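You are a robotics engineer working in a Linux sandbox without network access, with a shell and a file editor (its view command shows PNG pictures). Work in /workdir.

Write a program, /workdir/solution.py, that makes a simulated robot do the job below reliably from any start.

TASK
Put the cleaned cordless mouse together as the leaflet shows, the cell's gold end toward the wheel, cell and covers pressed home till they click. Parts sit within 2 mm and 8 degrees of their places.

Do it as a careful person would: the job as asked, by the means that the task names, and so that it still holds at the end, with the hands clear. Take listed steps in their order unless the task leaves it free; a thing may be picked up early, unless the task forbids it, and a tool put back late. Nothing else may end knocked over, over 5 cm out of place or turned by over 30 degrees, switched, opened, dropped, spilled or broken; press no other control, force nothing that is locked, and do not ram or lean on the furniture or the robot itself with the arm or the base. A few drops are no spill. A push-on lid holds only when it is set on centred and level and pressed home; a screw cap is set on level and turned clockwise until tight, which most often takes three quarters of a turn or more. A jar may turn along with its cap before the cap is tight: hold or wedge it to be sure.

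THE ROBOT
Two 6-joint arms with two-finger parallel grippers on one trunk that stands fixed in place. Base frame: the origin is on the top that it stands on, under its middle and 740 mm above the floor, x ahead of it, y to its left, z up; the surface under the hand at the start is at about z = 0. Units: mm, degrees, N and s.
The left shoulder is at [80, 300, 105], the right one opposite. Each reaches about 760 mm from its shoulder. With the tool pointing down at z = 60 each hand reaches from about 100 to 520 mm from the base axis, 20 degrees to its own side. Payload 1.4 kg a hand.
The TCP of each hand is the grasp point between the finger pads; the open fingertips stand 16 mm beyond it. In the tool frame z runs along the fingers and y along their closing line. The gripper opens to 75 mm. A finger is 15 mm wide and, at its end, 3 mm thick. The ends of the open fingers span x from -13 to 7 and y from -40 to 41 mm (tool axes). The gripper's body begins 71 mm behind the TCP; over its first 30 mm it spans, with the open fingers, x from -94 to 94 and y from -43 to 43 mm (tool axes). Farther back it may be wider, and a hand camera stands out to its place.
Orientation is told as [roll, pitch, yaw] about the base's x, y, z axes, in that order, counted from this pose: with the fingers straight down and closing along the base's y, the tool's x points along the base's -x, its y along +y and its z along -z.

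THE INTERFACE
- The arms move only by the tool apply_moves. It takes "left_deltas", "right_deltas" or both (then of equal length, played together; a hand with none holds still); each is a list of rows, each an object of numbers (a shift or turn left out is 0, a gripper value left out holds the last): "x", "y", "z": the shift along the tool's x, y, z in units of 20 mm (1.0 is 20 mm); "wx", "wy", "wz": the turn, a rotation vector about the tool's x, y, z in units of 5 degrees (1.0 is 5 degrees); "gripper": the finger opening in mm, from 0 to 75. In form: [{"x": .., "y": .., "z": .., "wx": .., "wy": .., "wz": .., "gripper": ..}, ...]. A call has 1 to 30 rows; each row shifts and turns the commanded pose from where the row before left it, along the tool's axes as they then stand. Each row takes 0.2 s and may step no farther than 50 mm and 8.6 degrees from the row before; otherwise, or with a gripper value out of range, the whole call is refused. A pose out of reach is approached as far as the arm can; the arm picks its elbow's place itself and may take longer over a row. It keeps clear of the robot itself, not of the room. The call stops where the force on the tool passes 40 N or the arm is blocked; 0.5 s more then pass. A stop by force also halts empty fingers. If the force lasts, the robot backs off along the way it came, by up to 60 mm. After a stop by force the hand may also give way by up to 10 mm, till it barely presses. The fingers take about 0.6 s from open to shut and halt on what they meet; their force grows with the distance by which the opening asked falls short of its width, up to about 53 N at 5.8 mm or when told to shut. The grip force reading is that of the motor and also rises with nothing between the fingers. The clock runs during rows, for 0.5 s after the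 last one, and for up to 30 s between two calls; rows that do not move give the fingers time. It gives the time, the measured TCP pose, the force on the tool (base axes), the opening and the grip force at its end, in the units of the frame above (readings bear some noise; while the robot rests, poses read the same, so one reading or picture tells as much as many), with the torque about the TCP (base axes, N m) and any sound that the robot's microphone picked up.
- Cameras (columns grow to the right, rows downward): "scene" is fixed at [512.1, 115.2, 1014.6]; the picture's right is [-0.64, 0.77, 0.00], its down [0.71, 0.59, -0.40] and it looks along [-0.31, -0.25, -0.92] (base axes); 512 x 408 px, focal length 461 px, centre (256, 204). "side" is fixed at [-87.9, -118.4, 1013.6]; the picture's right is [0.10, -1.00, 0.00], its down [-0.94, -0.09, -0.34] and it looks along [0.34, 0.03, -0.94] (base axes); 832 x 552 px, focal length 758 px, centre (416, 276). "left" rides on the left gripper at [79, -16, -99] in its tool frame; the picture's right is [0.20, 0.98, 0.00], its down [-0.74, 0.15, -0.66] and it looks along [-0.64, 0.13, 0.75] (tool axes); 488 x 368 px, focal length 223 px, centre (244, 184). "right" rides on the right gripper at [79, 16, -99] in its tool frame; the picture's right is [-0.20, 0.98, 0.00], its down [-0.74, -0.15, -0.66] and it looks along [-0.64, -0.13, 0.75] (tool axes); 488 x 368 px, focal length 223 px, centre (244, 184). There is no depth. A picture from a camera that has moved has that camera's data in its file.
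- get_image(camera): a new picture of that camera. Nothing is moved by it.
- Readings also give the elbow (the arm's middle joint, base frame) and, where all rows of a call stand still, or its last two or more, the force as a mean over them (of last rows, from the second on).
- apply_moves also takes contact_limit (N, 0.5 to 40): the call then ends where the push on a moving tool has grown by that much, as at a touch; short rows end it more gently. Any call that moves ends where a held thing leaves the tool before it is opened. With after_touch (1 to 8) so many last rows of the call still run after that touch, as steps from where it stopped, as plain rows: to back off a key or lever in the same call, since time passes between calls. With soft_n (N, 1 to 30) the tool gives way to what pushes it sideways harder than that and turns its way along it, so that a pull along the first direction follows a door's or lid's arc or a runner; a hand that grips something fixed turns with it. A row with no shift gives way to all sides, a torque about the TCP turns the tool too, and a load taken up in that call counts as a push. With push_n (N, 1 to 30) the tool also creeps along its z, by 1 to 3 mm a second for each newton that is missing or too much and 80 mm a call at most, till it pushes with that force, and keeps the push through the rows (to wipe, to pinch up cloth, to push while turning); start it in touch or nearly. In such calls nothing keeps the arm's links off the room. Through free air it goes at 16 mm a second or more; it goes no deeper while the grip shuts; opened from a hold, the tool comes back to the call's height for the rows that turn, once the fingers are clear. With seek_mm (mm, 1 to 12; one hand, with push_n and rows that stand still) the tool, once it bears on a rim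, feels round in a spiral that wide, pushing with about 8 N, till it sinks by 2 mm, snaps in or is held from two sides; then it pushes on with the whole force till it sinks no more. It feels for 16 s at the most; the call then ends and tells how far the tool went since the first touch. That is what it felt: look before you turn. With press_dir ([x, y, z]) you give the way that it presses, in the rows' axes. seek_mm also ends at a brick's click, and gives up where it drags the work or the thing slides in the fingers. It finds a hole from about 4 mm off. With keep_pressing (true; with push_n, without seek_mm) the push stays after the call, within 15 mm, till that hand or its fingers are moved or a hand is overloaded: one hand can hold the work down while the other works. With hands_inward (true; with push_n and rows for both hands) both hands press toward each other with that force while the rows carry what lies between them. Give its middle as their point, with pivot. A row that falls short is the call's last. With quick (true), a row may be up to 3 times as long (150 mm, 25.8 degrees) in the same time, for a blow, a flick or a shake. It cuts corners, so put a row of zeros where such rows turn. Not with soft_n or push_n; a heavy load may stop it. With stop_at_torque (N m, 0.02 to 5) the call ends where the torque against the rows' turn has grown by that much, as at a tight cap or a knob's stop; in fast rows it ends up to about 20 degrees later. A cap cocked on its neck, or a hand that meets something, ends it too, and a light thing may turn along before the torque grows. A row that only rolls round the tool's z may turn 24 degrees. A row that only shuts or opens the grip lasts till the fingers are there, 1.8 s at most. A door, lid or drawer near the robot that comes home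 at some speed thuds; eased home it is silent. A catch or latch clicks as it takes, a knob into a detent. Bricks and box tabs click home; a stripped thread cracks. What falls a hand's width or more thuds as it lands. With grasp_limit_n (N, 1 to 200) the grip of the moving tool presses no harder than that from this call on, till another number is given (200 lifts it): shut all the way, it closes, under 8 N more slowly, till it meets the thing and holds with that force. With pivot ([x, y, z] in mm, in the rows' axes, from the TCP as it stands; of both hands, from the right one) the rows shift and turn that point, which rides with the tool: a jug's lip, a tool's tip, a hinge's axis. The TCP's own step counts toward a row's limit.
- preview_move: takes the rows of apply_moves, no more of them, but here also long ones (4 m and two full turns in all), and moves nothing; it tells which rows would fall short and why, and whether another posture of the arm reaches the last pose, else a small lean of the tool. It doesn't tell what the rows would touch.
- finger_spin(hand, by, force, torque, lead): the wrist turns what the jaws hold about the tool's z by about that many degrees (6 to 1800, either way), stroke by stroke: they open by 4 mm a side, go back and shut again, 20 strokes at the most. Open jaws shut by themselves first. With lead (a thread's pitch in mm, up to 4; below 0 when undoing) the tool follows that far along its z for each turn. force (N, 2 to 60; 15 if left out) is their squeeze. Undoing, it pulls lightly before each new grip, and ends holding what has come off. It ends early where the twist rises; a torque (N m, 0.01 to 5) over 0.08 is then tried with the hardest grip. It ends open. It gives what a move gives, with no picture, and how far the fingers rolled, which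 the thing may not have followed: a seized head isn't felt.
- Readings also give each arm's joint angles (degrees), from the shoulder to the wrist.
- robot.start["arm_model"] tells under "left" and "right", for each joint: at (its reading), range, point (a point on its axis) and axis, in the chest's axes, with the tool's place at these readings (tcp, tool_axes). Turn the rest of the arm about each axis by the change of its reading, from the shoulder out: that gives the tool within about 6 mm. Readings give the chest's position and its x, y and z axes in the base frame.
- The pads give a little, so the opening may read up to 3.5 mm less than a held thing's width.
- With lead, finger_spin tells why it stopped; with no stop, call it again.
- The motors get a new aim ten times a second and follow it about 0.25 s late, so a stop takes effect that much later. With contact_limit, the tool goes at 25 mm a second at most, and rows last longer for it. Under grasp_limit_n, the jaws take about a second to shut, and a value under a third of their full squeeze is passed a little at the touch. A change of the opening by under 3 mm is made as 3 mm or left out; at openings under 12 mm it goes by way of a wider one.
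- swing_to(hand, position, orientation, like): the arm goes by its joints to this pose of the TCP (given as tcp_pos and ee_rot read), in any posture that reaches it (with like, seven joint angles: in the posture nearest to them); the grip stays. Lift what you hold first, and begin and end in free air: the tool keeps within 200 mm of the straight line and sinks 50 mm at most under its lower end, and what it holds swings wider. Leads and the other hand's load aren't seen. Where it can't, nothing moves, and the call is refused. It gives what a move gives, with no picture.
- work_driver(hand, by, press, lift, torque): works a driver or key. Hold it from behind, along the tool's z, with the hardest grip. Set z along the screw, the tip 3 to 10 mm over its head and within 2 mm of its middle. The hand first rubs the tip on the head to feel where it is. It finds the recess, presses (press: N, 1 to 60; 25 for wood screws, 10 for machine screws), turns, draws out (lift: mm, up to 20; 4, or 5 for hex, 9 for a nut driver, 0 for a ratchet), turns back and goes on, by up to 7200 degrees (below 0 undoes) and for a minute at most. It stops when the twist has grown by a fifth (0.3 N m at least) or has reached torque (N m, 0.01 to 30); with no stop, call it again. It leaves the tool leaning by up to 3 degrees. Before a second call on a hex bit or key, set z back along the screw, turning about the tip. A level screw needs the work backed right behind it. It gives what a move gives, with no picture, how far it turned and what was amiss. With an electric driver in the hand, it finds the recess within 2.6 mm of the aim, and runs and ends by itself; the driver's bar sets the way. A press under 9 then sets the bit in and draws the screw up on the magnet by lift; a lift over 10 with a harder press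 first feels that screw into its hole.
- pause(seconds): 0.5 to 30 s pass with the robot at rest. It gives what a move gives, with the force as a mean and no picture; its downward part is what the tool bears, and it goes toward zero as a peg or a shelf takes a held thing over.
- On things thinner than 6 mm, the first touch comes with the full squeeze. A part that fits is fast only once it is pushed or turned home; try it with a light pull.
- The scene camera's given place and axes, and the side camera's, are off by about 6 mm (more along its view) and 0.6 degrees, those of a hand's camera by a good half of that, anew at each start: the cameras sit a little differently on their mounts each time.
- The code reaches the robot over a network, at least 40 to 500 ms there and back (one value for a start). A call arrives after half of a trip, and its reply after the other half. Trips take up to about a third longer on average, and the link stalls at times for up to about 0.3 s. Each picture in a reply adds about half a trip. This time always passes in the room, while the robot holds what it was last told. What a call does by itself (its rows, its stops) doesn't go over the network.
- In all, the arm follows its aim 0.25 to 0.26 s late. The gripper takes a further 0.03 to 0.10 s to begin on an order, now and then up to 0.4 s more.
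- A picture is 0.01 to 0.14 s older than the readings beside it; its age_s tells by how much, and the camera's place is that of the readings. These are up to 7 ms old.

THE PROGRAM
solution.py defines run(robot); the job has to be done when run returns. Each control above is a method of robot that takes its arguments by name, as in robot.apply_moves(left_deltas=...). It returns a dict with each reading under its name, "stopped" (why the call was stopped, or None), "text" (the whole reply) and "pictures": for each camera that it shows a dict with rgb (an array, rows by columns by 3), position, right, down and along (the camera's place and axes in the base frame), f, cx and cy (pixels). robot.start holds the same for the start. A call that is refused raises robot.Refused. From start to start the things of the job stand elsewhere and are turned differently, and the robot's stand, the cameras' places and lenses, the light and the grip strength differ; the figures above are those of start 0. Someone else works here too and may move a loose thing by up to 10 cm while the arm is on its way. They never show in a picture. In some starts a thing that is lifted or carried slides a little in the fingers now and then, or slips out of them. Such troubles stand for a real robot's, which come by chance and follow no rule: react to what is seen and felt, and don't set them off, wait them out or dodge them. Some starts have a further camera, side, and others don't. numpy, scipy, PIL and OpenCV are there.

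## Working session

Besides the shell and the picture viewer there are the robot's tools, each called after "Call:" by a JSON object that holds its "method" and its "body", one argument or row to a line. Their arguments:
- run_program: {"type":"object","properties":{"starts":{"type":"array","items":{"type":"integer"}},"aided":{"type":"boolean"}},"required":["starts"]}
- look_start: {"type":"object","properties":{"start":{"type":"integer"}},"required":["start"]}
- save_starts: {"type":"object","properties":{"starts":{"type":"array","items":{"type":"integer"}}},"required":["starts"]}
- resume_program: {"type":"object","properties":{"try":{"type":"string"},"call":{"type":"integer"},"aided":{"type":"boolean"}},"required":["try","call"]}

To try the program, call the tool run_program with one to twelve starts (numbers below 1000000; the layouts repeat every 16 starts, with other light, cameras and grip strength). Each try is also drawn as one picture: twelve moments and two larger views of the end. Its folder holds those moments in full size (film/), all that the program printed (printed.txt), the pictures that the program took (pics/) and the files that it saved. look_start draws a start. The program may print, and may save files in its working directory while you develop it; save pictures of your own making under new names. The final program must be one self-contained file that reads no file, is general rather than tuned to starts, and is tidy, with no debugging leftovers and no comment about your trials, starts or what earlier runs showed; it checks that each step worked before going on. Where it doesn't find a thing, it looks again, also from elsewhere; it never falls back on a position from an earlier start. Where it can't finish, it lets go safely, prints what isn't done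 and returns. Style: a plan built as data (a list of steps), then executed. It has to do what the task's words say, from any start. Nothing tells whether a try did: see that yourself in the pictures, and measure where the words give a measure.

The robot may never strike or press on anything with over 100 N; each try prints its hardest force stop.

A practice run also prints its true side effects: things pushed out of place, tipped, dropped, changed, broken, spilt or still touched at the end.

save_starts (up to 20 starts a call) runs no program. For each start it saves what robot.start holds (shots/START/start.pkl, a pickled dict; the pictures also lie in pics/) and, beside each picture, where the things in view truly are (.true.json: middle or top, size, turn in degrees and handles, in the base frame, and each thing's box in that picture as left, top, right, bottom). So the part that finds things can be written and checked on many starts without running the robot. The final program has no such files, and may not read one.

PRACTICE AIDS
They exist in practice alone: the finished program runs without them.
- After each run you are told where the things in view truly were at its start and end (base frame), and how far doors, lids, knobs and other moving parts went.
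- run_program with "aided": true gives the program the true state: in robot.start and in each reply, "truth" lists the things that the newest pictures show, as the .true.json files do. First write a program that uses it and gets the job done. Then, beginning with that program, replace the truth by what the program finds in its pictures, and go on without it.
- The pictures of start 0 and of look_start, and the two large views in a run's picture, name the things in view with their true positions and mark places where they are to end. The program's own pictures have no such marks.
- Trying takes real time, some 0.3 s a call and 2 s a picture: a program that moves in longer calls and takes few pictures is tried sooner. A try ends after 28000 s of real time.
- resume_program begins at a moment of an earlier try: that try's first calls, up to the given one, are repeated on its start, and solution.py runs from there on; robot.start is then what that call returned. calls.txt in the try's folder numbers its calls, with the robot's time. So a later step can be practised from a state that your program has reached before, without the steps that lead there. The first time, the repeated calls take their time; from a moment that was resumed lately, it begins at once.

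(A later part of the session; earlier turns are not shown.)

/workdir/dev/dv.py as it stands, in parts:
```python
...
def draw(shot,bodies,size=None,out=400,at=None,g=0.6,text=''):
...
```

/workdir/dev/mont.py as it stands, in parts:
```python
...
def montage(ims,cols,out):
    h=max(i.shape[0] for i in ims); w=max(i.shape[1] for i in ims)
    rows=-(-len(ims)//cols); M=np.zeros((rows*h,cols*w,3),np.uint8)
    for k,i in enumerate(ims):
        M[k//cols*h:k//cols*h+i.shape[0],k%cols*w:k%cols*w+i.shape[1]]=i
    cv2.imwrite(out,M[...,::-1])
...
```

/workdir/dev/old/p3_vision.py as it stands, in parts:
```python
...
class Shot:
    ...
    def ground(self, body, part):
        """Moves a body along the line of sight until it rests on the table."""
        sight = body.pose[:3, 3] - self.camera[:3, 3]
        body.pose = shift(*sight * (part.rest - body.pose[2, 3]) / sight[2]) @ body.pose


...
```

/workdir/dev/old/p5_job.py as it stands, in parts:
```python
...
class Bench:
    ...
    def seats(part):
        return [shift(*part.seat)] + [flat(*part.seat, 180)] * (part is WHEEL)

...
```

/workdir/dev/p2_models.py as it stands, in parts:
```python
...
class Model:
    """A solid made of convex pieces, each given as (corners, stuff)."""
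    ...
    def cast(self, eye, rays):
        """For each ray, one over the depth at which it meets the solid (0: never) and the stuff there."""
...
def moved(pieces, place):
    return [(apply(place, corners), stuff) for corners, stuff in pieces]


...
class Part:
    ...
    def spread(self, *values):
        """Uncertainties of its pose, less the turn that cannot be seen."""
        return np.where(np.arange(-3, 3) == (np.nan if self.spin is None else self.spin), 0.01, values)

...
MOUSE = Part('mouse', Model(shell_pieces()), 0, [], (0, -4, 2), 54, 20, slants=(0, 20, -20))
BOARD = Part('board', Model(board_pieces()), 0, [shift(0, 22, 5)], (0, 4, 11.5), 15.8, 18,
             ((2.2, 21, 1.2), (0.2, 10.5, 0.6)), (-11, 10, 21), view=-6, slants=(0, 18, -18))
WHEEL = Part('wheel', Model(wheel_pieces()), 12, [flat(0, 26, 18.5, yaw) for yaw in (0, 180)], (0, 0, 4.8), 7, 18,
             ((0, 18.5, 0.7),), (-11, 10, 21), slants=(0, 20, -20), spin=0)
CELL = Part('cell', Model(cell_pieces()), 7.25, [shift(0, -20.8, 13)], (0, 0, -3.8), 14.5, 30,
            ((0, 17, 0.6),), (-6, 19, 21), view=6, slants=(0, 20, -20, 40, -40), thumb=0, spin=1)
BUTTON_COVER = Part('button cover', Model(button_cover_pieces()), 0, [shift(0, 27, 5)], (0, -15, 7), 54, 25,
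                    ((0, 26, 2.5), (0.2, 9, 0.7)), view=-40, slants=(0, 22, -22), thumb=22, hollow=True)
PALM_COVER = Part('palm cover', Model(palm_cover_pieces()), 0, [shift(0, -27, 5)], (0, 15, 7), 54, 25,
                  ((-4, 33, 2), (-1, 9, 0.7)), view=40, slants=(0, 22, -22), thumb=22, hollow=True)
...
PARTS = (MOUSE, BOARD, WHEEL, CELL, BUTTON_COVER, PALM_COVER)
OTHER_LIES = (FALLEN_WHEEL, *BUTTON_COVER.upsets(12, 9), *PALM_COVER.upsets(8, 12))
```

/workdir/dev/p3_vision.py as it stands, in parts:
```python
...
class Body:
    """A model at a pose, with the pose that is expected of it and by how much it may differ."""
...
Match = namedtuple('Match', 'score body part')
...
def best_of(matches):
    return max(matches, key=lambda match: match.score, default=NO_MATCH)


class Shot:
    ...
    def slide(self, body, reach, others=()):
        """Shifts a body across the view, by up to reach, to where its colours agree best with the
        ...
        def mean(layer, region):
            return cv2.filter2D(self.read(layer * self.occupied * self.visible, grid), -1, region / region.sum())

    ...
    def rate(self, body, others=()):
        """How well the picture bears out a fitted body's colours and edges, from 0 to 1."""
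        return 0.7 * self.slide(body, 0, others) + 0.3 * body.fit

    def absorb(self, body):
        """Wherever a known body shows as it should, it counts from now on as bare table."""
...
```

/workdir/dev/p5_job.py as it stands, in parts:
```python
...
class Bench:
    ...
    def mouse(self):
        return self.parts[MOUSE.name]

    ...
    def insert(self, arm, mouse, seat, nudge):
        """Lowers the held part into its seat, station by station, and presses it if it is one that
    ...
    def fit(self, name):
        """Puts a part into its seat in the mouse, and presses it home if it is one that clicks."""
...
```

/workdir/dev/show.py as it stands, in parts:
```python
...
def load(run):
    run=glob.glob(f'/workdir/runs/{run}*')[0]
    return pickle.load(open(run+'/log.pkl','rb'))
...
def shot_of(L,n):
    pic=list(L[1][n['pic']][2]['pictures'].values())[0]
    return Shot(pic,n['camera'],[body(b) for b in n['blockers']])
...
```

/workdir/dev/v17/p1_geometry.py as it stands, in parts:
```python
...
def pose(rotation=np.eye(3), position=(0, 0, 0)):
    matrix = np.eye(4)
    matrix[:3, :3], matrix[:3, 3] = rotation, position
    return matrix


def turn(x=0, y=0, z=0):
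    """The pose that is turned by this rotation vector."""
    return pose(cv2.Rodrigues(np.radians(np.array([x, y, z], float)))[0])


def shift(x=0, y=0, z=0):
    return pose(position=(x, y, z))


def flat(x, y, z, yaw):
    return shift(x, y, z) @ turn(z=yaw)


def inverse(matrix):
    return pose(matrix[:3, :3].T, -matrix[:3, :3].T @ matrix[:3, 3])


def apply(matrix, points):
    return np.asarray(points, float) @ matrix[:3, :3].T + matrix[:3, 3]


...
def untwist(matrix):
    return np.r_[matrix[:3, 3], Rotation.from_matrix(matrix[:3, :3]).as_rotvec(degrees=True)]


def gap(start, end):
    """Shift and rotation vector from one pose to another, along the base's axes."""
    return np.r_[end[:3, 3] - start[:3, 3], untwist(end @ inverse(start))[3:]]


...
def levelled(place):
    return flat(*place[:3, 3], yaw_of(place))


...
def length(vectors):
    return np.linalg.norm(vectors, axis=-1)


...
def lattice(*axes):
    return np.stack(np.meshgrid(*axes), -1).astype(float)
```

```bash
cd /workdir/dev; export OMP_NUM_THREADS=1; mkdir -p v21; cp p*.py v21/; cat > t_rum.py <<'E'
import sys
from show import *
import time
def sink(ground, model, place):
    """How far a model at this pose could sink till it meets this solid or the table."""
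    corners = apply(place, model.points)
    grid = lattice(*(np.arange(low, high, 1.5) for low, high in zip(corners.min(0)[:2], corners.max(0)[:2])), [0]).reshape(-1, 3)
    far = np.array([0, 0, 5000.0])
    top = ground.cast(far, grid - far)[0]
    eye = apply(inverse(place), -far)
    under = model.cast(eye, apply(inverse(place), grid) - eye)[0]
    heights = 5000 * (1 / under[under > 0] - 1) - np.maximum(5000 * (1 - 1 / np.maximum(top[under > 0], 1e-3)), 0)
    return np.percentile(heights, 1)
TILTS = [(0, 0), (24, 0), (-24, 0), (0, 24), (0, -24)]
def find_by(shot, part, mouse):
    trials = []
    for yaw, (x, y) in itertools.product(range(0, 360, 15), TILTS):
        body = Body(part.model, mouse.pose @ flat(0, 0, part.rest + 9, yaw) @ turn(x, y))
        trials.append(Match(shot.slide(body, 75), body, part))
    out = []
    for trial in sorted(trials, key=lambda trial: -trial.score)[:8]:
        body = trial.body
        body.spread = part.spread(4, 4, 4, 12, 12, 10)
        for reaches in ((4, 3, 2), (3, 2, 1.5, 1.5)):
            sight = body.pose[:3, 3] - shot.camera[:3, 3]
            sight = sight / -sight[2]
            for depth in range(-16, 24, 2):
                place = shift(*sight * depth) @ body.pose
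                room = sink(mouse.model, part.model, inverse(mouse.pose) @ place)
                if room < 1: break
            body.pose = place
            shot.slide(body, 4)
            body.expected = None
            shot.fit([body], reaches)
            body.spread = part.spread(1.5, 1.5, 1.5, 8, 8, 8)
        out.append(Match(shot.rate(body), body, part))
    return best_of(out), max(t.score for t in trials)
if __name__=='__main__':
  ims=[]
  for run,calls,name in [('021_start98',[60],'board'),('021_start98',[126,173],'wheel'),('021_start99',[120,165,225],'board'),('021_start102',[197],'cell'),('021_start102',[383],'palm cover'),('021_start103',[97],'board'),('021_start104',[113,215],'board'),('021_start104',[341],'wheel')]:
    L=load(run)
    for n in L[2]:
        if n['call'] in calls and n['kind']=='rummage':
            s=shot_of(L,n); m=body(n['bodies'][0]); t=time.time()
            s.absorb(m); s.blockers.remove(m)
            res=[find_by(s,p,m) for p in PARTS+OTHER_LIES[:1] if p.name==name]
            best=best_of([r[0] for r in res])
            rel=inverse(m.pose)@best.body.pose
            print(run,n['call'],name,[(round(r[0].score,2),round(r[0].body.fit,2),round(r[1],2)) for r in res],untwist(rel),round(time.time()-t,1))
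            ims.append(draw(s,[best.body],130,320,at=apply(m.pose,(0,0,5)),text=run[9:]+' '+str(n['call'])))
  montage(ims,4,'/workdir/w/a.png')
E
python3 t_rum.py
```

```text
021_start98 60 board [(np.float64(0.68), np.float64(0.71), 0.6)] [ -8.59  21.85  14.07 -10.62  11.58  -2.97] 4.0
021_start98 126 wheel [(np.float64(0.43), np.float64(0.1), 0.57), (np.float64(0.58), np.float64(0.44), 0.65)] [ -9.85 -15.38  13.16  -2.99  -5.62  12.67] 11.1
021_start98 173 wheel [(np.float64(0.4), np.float64(0.06), 0.56), (np.float64(0.44), np.float64(0.26), 0.51)] [  -9.72  -19.73   16.39  -11.14  -46.74 -163.28] 11.1
021_start99 120 board [(np.float64(0.67), np.float64(0.6), 0.55)] [26.01 12.64  7.75 -1.58 33.47  2.75] 4.3
021_start99 165 board [(np.float64(0.65), np.float64(0.55), 0.66)] [25.66 13.14  8.74 -0.41 25.53  1.94] 4.2
021_start99 225 board [(np.float64(0.42), np.float64(0.25), 0.49)] [60.5  20.55  5.47 18.91 27.07 87.98] 4.1
021_start102 197 cell [(np.float64(0.68), np.float64(0.21), 0.84)] [  0.09 -20.74  17.63  14.52  23.89   4.48] 2.8
021_start102 383 palm cover [(np.float64(0.8), np.float64(0.67), 0.77)] [  2.17 -31.42   9.25  -3.36  13.93   2.23] 4.7
021_start103 97 board [(np.float64(0.57), np.float64(0.51), 0.6)] [ 56.04  27.59   6.74   1.21  28.25 160.25] 4.2
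021_start104 113 board [(np.float64(0.56), np.float64(0.53), 0.54)] [  2.27  28.82   8.51   2.84 -11.15   1.33] 4.1
021_start104 215 board [(np.float64(0.62), np.float64(0.58), 0.55)] [ 2.46 28.87  8.08  0.7  -8.58  1.82] 4.0
021_start104 341 wheel [(np.float64(0.59), np.float64(0.46), 0.7), (np.float64(0.37), np.float64(0.11), 0.5)] [   0.12   25.62   18.52   -2.8   -37.33 -175.53] 11.9
```

View /workdir/w/a.png

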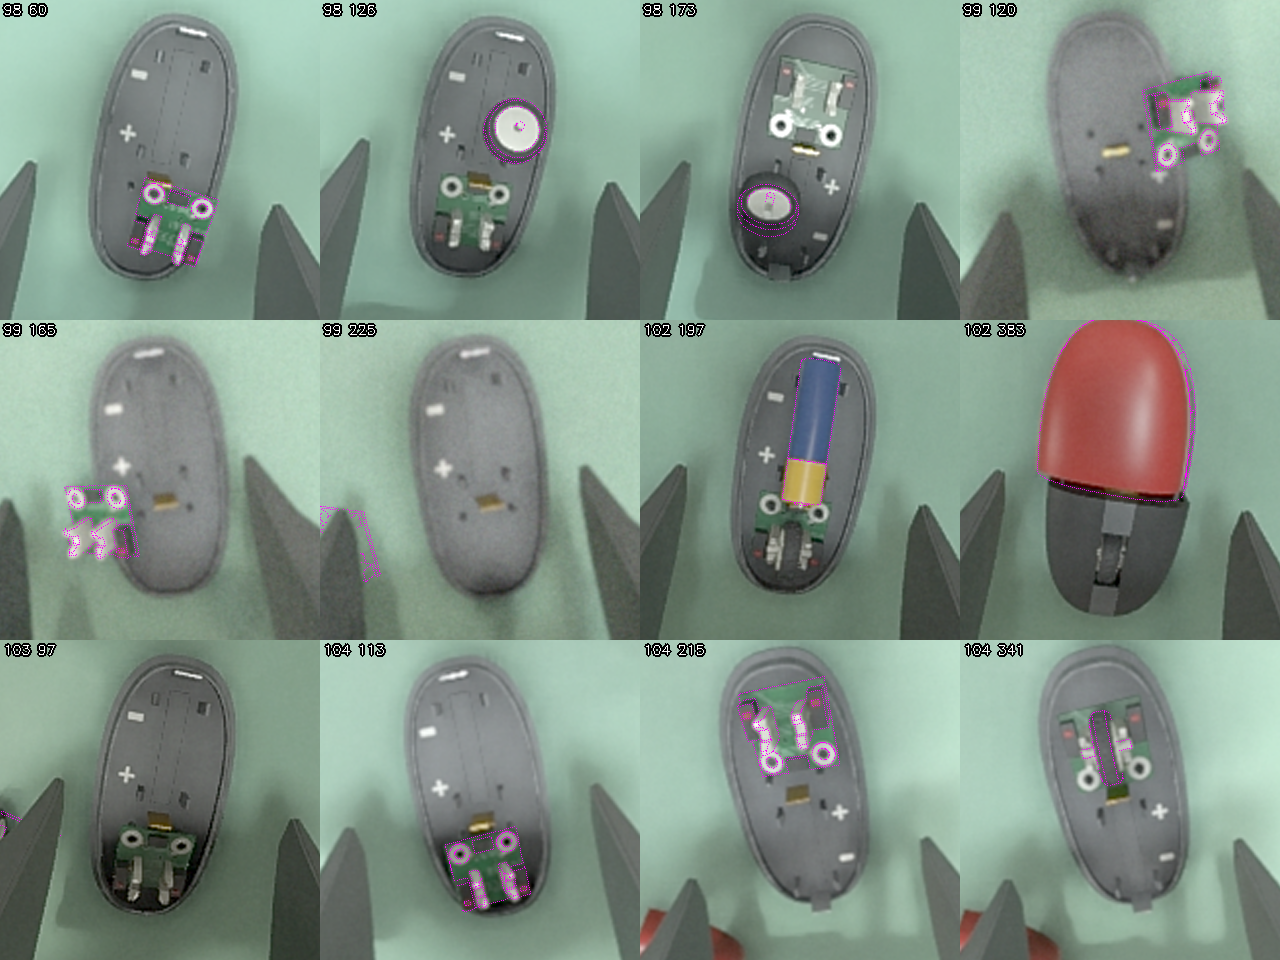

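```bash
cd /workdir/dev; export OMP_NUM_THREADS=1; cat > t_rum.py <<'E'
import sys
from show import *
import time
TILTS = [(0, 0), (24, 0), (-24, 0), (0, 24), (0, -24)]
def suspects(shot, part, mouse):
    guesses = []
    for y in (-36, 0, 36):
        bodies = [Body(part.model, mouse.pose @ flat(0, y, part.rest + 8, yaw) @ turn(*tilt))
                  for yaw in range(0, 360, 20) for tilt in TILTS]
        for body in sorted(bodies, key=lambda body: -shot.slide(body, 42))[:4]:
            sight = body.pose[:3, 3] - shot.camera[:3, 3]
            body.pose = shift(*sight * (mouse.pose[2, 3] + part.rest + 8 - body.pose[2, 3]) / sight[2]) @ body.pose
            shot.slide(body, 4)
            guesses.append(inverse(mouse.pose) @ body.pose)
    return guesses
def judge(shot, part, mouse, guess, spread):
    shell = Body(mouse.model, mouse.pose, np.array([3, 3, 3, 1.5, 1.5, 2]))
    body = Body(part.model, shell.pose @ guess, spread)
    shot.fit([shell, body], (4,4,3,3,2,1.5,1.5))
    return shot.rate(body, [shell]), shell, body
if __name__=='__main__':
  ims=[]
  for run,calls,name in [('021_start98',[60],'board'),('021_start98',[126,173],'wheel'),('021_start99',[120,165,225],'board'),('021_start102',[197],'cell'),('021_start102',[383],'palm cover'),('021_start103',[97],'board'),('021_start104',[113,215],'board'),('021_start104',[341],'wheel'),('021_start104',[113,215],'wheel'),('021_start104',[341],'cell'),('021_start104',[341],'button cover')]:
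    L=load(run)
    for n in L[2]:
        if n['call'] in calls and n['kind']=='rummage':
            s=shot_of(L,n); s0=shot_of(L,n); m=body(n['bodies'][0]); t=time.time()
            s.absorb(m); s.blockers.remove(m)
            res=[]
            for p in PARTS+OTHER_LIES[:1]:
                if p.name==name:
                    rs=[judge(s0,p,m,g,p.spread(4,4,4,12,12,10)) for g in suspects(s,p,m)+(p.seats if p in PARTS else [])]
                    res+=rs
            res.sort(key=lambda r:-r[0]); sc,sh,b=res[0]
            rel=inverse(sh.pose)@b.pose
            print(run,n['call'],name,np.array([r[0] for r in res[:6]]),round(b.fit,2),round(sh.fit,2),untwist(rel),round(time.time()-t,1))
            ims.append(draw(s,[b,sh],130,320,at=apply(m.pose,(0,0,5)),text=run[9:]+' '+str(n['call'])+' %s %.2f'%(name,sc)))
  montage(ims,4,'/workdir/w/a.png')
E
python3 t_rum.py
```

```text
021_start98 60 board [0.86 0.86 0.86 0.86 0.86 0.86] 0.95 0.91 [-9.16 22.74 11.23 -9.17 12.19 -2.87] 16.6
021_start98 126 wheel [0.96 0.95 0.95 0.95 0.95 0.95] 0.95 0.85 [ -9.01 -15.86  16.64   0.44   7.11 -17.7 ] 29.0
021_start98 173 wheel [0.88 0.87 0.87 0.87 0.87 0.82] 0.73 0.86 [ -9.72 -15.15  15.46   2.79   8.3  -18.41] 29.1
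021_start99 120 board [0.77 0.77 0.5  0.5  0.45 0.43] 0.7 0.72 [25.85 12.37  6.29 -1.62 34.46  2.73] 13.2
021_start99 165 board [0.79 0.79 0.56 0.56 0.49 0.48] 0.74 0.79 [24.54 11.7  13.7  -0.99 26.01  2.73] 13.5
021_start99 225 board [0.39 0.37 0.37 0.36 0.36 0.36] 0.12 0.68 [-38.44  18.01   9.32  22.91  -6.96 -56.43] 18.4
021_start102 197 cell [0.84 0.83 0.83 0.83 0.83 0.83] 0.7 0.86 [  0.17 -20.48  16.87  15.42  23.83   4.61] 13.2
021_start102 383 palm cover [0.89 0.86 0.86 0.85 0.84 0.83] 0.94 0.83 [  6.05 -32.55   6.73 -19.86   0.38   3.44] 21.1
021_start103 97 board [0.7  0.69 0.46 0.45 0.41 0.38] 0.66 0.86 [ -0.65  24.58   8.94 -15.42   1.03   0.14] 17.8
021_start104 113 board [0.76 0.73 0.73 0.72 0.58 0.52] 0.76 0.9 [  2.3   28.74   8.56   1.65 -10.57   1.38] 19.3
021_start104 215 board [0.84 0.84 0.84 0.63 0.57 0.55] 0.9 0.9 [ 2.45 28.75  7.81  0.6  -8.71  1.78] 17.2
021_start104 341 wheel [0.8  0.79 0.79 0.79 0.79 0.79] 0.85 0.85 [  0.41  26.51  21.64 -24.05   1.97   1.06] 34.7
021_start104 113 wheel [0.51 0.51 0.51 0.51 0.5  0.5 ] 0.35 0.9 [  -0.1    29.2    20.24    1.4     0.02 -177.97] 22.7
021_start104 215 wheel [0.5  0.43 0.42 0.41 0.4  0.39] 0.29 0.9 [ -4.16  27.52  15.63  17.01 -20.23 -97.91] 22.4
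021_start104 341 cell [0.34 0.33 0.32 0.32 0.31 0.31] 0.19 0.81 [  42.9   -31.76   17.42   12.35  -30.49 -141.25] 11.9
021_start104 341 button cover [0.59 0.41 0.41 0.4  0.39 0.35] 0.43 0.66 [-0.11 28.    1.54  8.13  1.38 -2.61] 19.3
```

View /workdir/w/a.png

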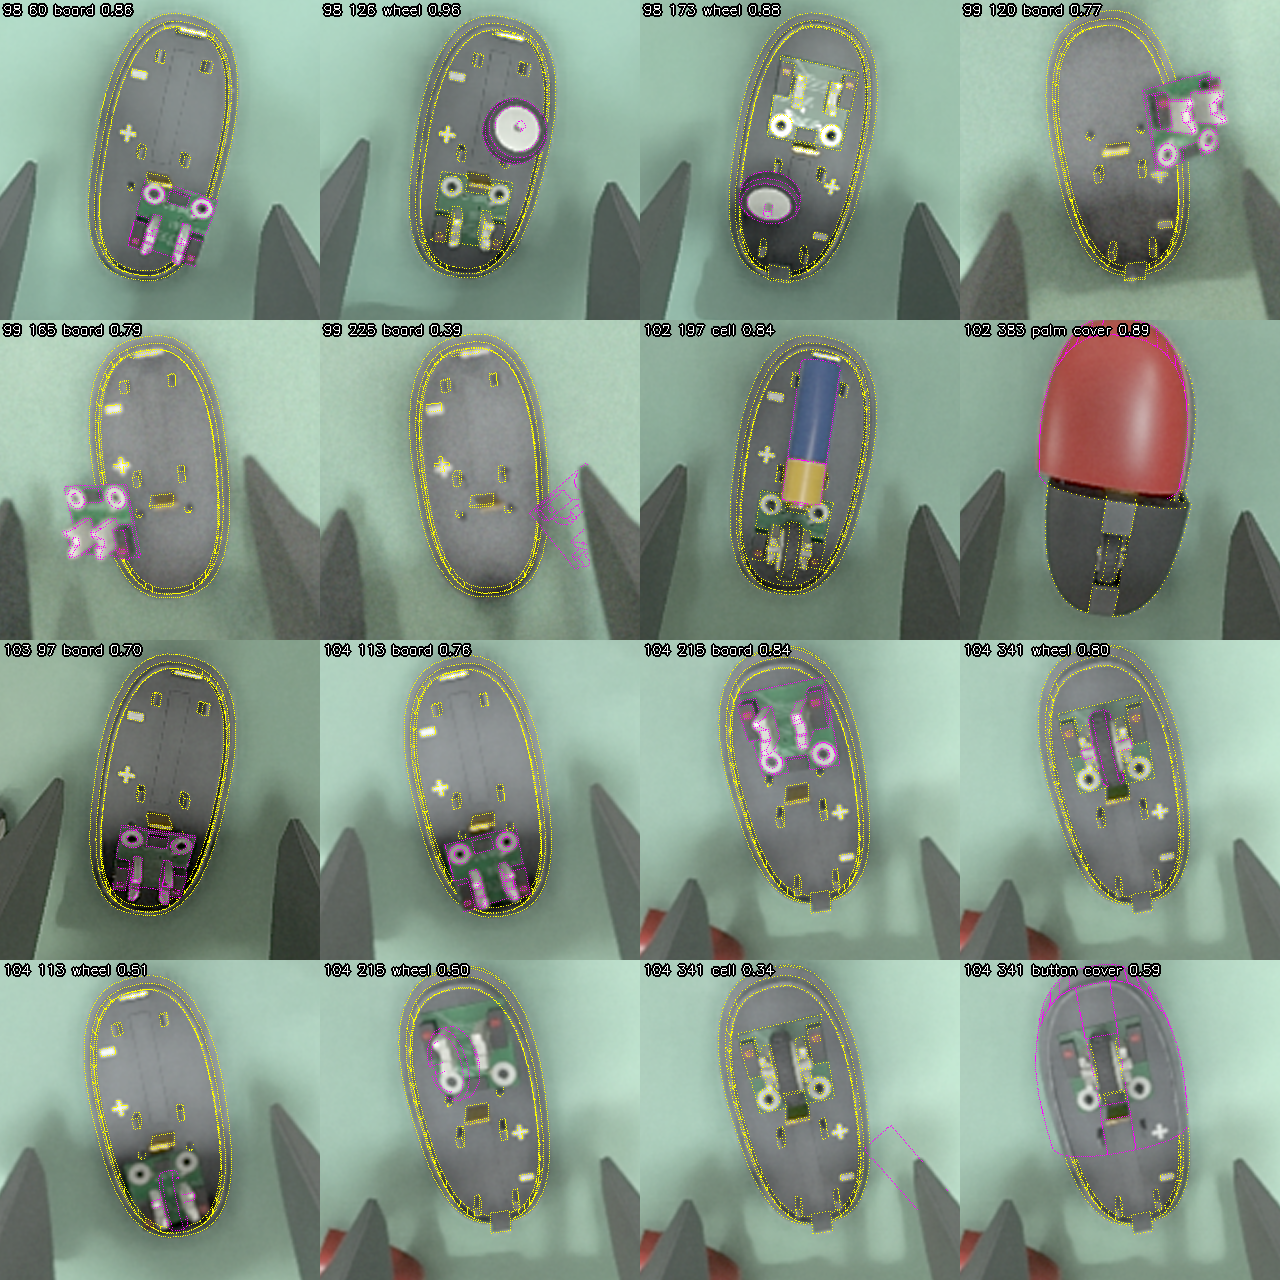

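```bash
cd /workdir/dev; export OMP_NUM_THREADS=1; for p in board wheel cell "button cover" "palm cover"; do echo -n "$p: "; cat ../runs/01[7-9]*/notes.txt ../runs/02*/notes.txt | grep -E "^[0-9]+ examine $p" | sed -E 's/^[^(]*\(([0-9.]+) ?([0-9.]*).*/\1 \2/' | awk '{print ($1>$2)?$1:$2}' | sort | tr '\n' ' '; echo; done
cat > /tmp/t3.py <<'E'
import sys; sys.path.insert(0,'/workdir/dev')
from show import *
out=[]
for d in sorted(glob.glob('/workdir/runs/017*')+glob.glob('/workdir/runs/02[01]*')):
    L=load(os.path.basename(d)) if (os:=__import__('os')) else 0
    ns=[n for n in L[2] if n['kind']=='examine' and ' board' in n['text']]
    if not ns: continue
    n=ns[-1]; s=shot_of(L,n); sh,b=[body(x) for x in n['bodies']]
    rel=inverse(sh.pose)@b.pose
    if length(gap(BOARD.seats[0],rel))>5: continue
    M=Model(MOUSE.model.pieces+moved(BOARD.model.pieces,BOARD.seats[0]))
    shell=Body(M,levelled(sh.pose),np.array([3,3,3,1.5,1.5,2])); g=WHEEL.seats[0]
    s.slide(shell,8,[Body(WHEEL.model,shell.pose@g)])
    w=Body(WHEEL.model,shell.pose@g,WHEEL.spread(1.5,1.5,1.5,4,4,4)); s.fit([shell,w])
    out.append(s.rate(w,[shell]))
print(np.sort(out))
E
python3 /tmp/t3.py
```

```text
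board: 0.50 0.66 0.71 0.72 0.74 0.78 0.78 0.79 0.80 0.80 0.80 0.80 0.81 0.81 0.82 0.83 0.83 0.84 0.84 0.84 0.86 0.86 0.89 
wheel: 0.68 0.73 0.75 0.76 0.77 0.77 0.77 0.77 0.79 0.79 0.80 0.81 0.82 0.84 0.84 0.86 
cell: 0.71 0.73 0.78 0.81 0.82 0.83 0.83 0.83 0.83 0.84 0.84 0.84 0.84 0.85 0.85 0.89 
button cover: 0.67 0.67 0.67 0.73 0.74 0.77 0.78 0.78 0.79 0.80 0.80 0.80 0.81 0.82 0.82 0.83 0.83 0.84 0.85 0.85 
palm cover: 0.73 0.73 0.75 0.75 0.77 0.80 0.80 0.82 0.85 0.85 0.86 0.86 0.87 0.87 0.88 0.90 
[0.47 0.48 0.51 0.52 0.53 0.53 0.53 0.54 0.54 0.54 0.55 0.55 0.55 0.55 0.56 0.64 0.68 0.69]
```

```bash
cd /workdir/dev; export OMP_NUM_THREADS=1; cat > /tmp/t3.py <<'E'
import sys,os; sys.path.insert(0,'/workdir/dev')
from show import *
def gain(s, body, others):
    corners = s.pixels(apply(inverse(s.camera) @ body.pose, body.model.points))
    low, high = np.clip([corners.min(0), corners.max(0) + 2], 0, s.rgb.shape[1::-1]).astype(int)
    pixels = lattice(range(low[0], high[0]), range(low[1], high[1])).reshape(-1, 2)
    columns, rows = pixels.astype(int).T
    a, b = s.cast([body]+others+s.blockers, pixels)[1], s.cast(others+s.blockers, pixels)[1]
    d = (s.agreement[a, rows, columns] - s.agreement[b, rows, columns])[a != b]
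    return d.mean()
from collections import defaultdict
R=defaultdict(list)
order=[BOARD,WHEEL,CELL,BUTTON_COVER,PALM_COVER]
for d in sorted(glob.glob('/workdir/runs/017*')+glob.glob('/workdir/runs/02[01]*')):
    L=load(os.path.basename(d))
    for i,p in enumerate(order):
        ns=[n for n in L[2] if n['kind']=='examine' and 'examine '+p.name in n['text']]
        if not ns: continue
        n=ns[-1]; s=shot_of(L,n); sh,b=[body(x) for x in n['bodies']]
        rel=inverse(sh.pose)@b.pose
        if min(length(gap(x,rel)) for x in p.seats)>6: continue
        R[p.name,'in'].append((gain(s,b,[sh]),s.rate(b,[sh])))
        if i==4: continue
        q=order[i+1]
        M=Model(sh.model.pieces+moved(p.model.pieces,p.seats[0]))
        shell=Body(M,levelled(sh.pose),np.array([3,3,3,1.5,1.5,2])); g=q.seats[0]
        s.slide(shell,8,[Body(q.model,shell.pose@g)])
        w=Body(q.model,shell.pose@g,q.spread(1.5,1.5,1.5,4,4,4)); s.fit([shell,w])
        R[q.name,'out'].append((gain(s,w,[shell]),s.rate(w,[shell])))
for k in sorted(R): a=np.array(sorted(R[k])); print(k); print(a[:,0]); print(a[:,1])
E
python3 /tmp/t3.py
```

```text
('board', 'in')
[0.16 0.23 0.24 0.28 0.35 0.37 0.41 0.41 0.42 0.42 0.45 0.48 0.49 0.5  0.5  0.51 0.52 0.54]
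[0.45 0.51 0.51 0.51 0.55 0.53 0.52 0.55 0.54 0.56 0.58 0.58 0.58 0.58 0.59 0.56 0.57 0.57]
('button cover', 'in')
[0.15 0.27 0.28 0.28 0.3  0.32 0.37 0.38 0.39 0.39 0.39 0.4  0.41 0.41 0.41 0.41 0.43 0.45]
[0.48 0.58 0.56 0.57 0.46 0.5  0.57 0.55 0.47 0.57 0.6  0.54 0.52 0.56 0.58 0.56 0.51 0.55]
('button cover', 'out')
[-0.34 -0.31 -0.28 -0.27 -0.27 -0.26 -0.26 -0.26 -0.24 -0.23 -0.23 -0.22 -0.2  -0.18 -0.15]
[0.43 0.45 0.46 0.47 0.53 0.45 0.47 0.5  0.46 0.5  0.44 0.53 0.53 0.48 0.57]
('cell', 'in')
[0.78 0.8  0.82 0.83 0.89 0.89 0.89 0.89 0.89 0.9  0.91 0.91 0.92 0.92 0.92]
[0.57 0.55 0.6  0.6  0.6  0.61 0.61 0.63 0.61 0.61 0.61 0.62 0.63 0.61 0.6 ]
('cell', 'out')
[-0.56 -0.56 -0.56 -0.56 -0.56 -0.55 -0.54 -0.54 -0.53 -0.5  -0.49 -0.47 -0.46 -0.43]
[0.26 0.28 0.28 0.27 0.27 0.3  0.28 0.27 0.27 0.25 0.27 0.29 0.31 0.3 ]
('palm cover', 'in')
[0.97 0.97 0.97 0.98 0.98 0.98 0.98 0.99 0.99 0.99 0.99 0.99 0.99 0.99 0.99]
[0.61 0.59 0.55 0.56 0.55 0.56 0.58 0.55 0.58 0.6  0.6  0.58 0.6  0.6  0.63]
('palm cover', 'out')
[-0.58 -0.57 -0.57 -0.56 -0.56 -0.56 -0.55 -0.55 -0.54 -0.54 -0.54 -0.54 -0.53 -0.52 -0.49 -0.48 -0.47 -0.47]
[0.39 0.44 0.43 0.43 0.43 0.36 0.41 0.47 0.42 0.47 0.48 0.28 0.39 0.4  0.44 0.46 0.5  0.52]
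('wheel', 'in')
[0.32 0.33 0.35 0.37 0.38 0.38 0.4  0.42 0.44 0.46 0.48 0.49 0.52 0.56]
[0.59 0.56 0.57 0.55 0.58 0.58 0.6  0.59 0.58 0.52 0.58 0.55 0.53 0.51]
('wheel', 'out')
[-0.76 -0.73 -0.63 -0.58 -0.57 -0.56 -0.54 -0.53 -0.52 -0.52 -0.5  -0.5  -0.5  -0.42 -0.27 -0.22 -0.19 -0.13]
[0.48 0.64 0.55 0.54 0.54 0.55 0.47 0.55 0.52 0.68 0.56 0.53 0.51 0.53 0.55 0.54 0.53 0.69]
```

```bash
cd /workdir/dev; cat ed.py; cat x_flip.py; sed -n 1,60p t_plan.py
```

```text
def sub(path, old, new, count=1):
    s = open(path).read()
    assert s.count(old) == count, (path, old, s.count(old))
    open(path, 'w').write(s.replace(old, new))
def between(path, start, end, new):
    s = open(path).read()
    assert s.count(start) == 1, (start, s.count(start))
    i = s.index(start); j = s.index(end, i + 1)
    open(path, 'w').write(s[:i] + new + s[j:])
G, M, V, A, J = 'p1_geometry.py', 'p2_models.py', 'p3_vision.py', 'p4_arm.py', 'p5_job.py'
def flip(B, name):
    B.locate(name); part = B.parts[name]
    end, back = [p for p in OTHER_LIES if p.name == name]
    if part is not end.onward[0]: return
    lie = inverse(back.onward[1] @ end.onward[1])
    for _ in range(3):
        way = B.take(part, {w: e + 4 * (40 - abs(w.pitch)) for w, e in B.picking(part).items() if w.pitch * w.side * np.sign(part.grip[1]) < -15})
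        if way:
            way.arm.held = replace(part, onward=(back, lie)); B.turn_over(way.arm); break
    note('DEV flipped', name)
def refit(B, name):
    if not B.wary: B.wary = True; B.places.pop(name, None)
    B.fit(name)
PLAN[1:] = [('', flip, 'button cover'), ('', refit, 'button cover'), ('', flip, 'palm cover'), ('', refit, 'palm cover')]
"""offline planner test: t_plan.py layouts [seed: move one thing at random]"""
import sys
from dv import *
OUT=[]
def note(*a,**k):
    if a[0] in('go to',): OUT.append(f"{a[1][:3]}:{a[2][0]}{a[3]:+d}/{a[4]}/{a[5]}={a[6]:.0f}")
    if a[0]=='set down': OUT.append('DOWN<%.0f %.0f %.0f>'%(a[2][0,3],a[2][1,3],yaw_of(a[2])))
    if a[0]=='TROUBLE': OUT.append('TROUBLE '+str(a[1]))
    if a[0]=='bring': OUT.append('(%.0f/%.0f)'%a[2:])
exec(open('p4_arm.py').read()); exec(open('p5_job.py').read())
rng=np.random.default_rng()
def play(self,aims):
    self.joints=np.array(aims[-1]); self.reading=self.aim=self.tool=self.chain(self.joints)[0]
Arm.play=play; Arm.find_mount=lambda s,p:np.eye(4)
def follow(self,path,touching=False): self.parked=False; self.play(path)
Arm.follow=follow
def allows(self,*paths,play=3): return min(self.own_room(j,self.opening) for p in paths for j in p)>min(0,self.own_room(self.joints,self.opening)-1) and self.own_room(paths[-1][-1],self.opening)>play-2
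Arm.allows=allows
def fingers(self,o,s=200): self.opening=o
Arm.fingers=fingers; Arm.regain=lambda s:s.rise(40)
class Fake(Bench):
    def survey(self,name=None):
        for a in self.arms: self.park(a)
        self.places.update(self.true)
        pts=[apply(p,lattice(np.linspace(*self.parts[n].bounds.points[[0,-1],0],9),np.linspace(*self.parts[n].bounds.points[[0,-1],1],15),[0]).reshape(-1,3))[:,:2] for n,p in self.true.items()]
        self.taken=np.vstack(pts+self.fixed)
    def take(self,part,costs):
        way=self.go_to(part,costs); arm=way.arm
        if not arm.reaches(self.locate(part.name)@part.hold(way)): self.shun(); return None
        arm.follow(arm.line(self.locate(part.name)@part.hold(way)))
        self.taken=self.taken_but_for(part); self.places.pop(part.name); self.true.pop(part.name)
        arm.held,arm.grip=part,part.hold(way._replace(slant=0)); arm.in_hand=inverse(arm.grip); arm.opening=part.width; arm.rise(30); return way
    def set_down(self,arm,places):
        n=arm.held.name; Bench.set_down(self,arm,places); self.true[n]=self.places[n]
    def spot(self,arm,thing): return Body(thing.model,self.places[thing.name])
    def feel(self,*a): return True
    def fit(self,name):
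        way=self.bring(name); m,seat=self.carry(way); arm=way.arm; arm.follow(arm.line(m.pose@seat@inverse(arm.in_hand))); self.let_go(arm); self.lies_inside(name,seat)
for n in eval(sys.argv[1]):
    s=pickle.load(open(f'../shots/{n}/start.pkl','rb')); T=truth(n); R=type('R',(),dict(start=s,Refused=KeyboardInterrupt)); t0=time.time()
    B=Fake(R); B.leaflet=find_leaflet(Shot(s['pictures']['scene'])); B.true={}
    B.fixed=[apply(flat(*t['centre'],t['yaw']),lattice(np.linspace(-.5,.5,9)*t['size'][0],np.linspace(-.5,.5,15)*t['size'][1],[0]).reshape(-1,3))[:,:2] for t in T.values() if t['name'] in('cell rest','wheel holder')]
    for p in PARTS: t=T[TN[p.name.replace('mouse','bottom shell')]]; B.true[p.name]=flat(*t['centre'][:2],p.rest,t['yaw'])
    if 'f' in sys.argv: B.parts['wheel']=FALLEN_WHEEL; B.true['wheel']=FALLEN_WHEEL.on_table(B.true['wheel'])
    OUT.clear(); ATTEMPTS=3; who=rng.choice([p.name for p in PARTS])
    for step,name in [(Fake.set_out,'mouse')]+[(Fake.fit,p.name) for p in PARTS[1:]]:
        if 'r' in sys.argv and name==who:
            thing=rng.choice([name,name,'mouse'])
            for k in range(200):
                a=rng.uniform(0,7); p=shift(*rng.uniform(60,100)*np.array([np.cos(a),np.sin(a)]))@B.true[thing]@turn(z=rng.uniform(-30,30)); xy=p[:2,3]; r=B.parts[thing].radius
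                if xy[0]>50 and abs(xy[1])<400 and length(xy)>75+r/2 and length(abs(xy)-(60,300))>62+r and apply(inverse(B.leaflet[0].pose),p[:3,3])[0]<-30-r and all(length(xy-q[:2,3])>r+B.parts[m].radius+25 for m,q in B.true.items() if m!=thing): break
            else: p=B.true[thing]
            B.true[thing]=p; B.places.clear(); B.survey(); OUT.append(f'MOVED {thing} <{p[0,3]:.0f} {p[1,3]:.0f} {yaw_of(p):.0f}>')
        if B.carry_out(step,name): OUT.append('FAILED'); break
    if 'q' not in sys.argv or any('TROUBLE' in o for o in OUT): print(n,*OUT,'%.0fs'%(time.time()-t0),flush=True)
```

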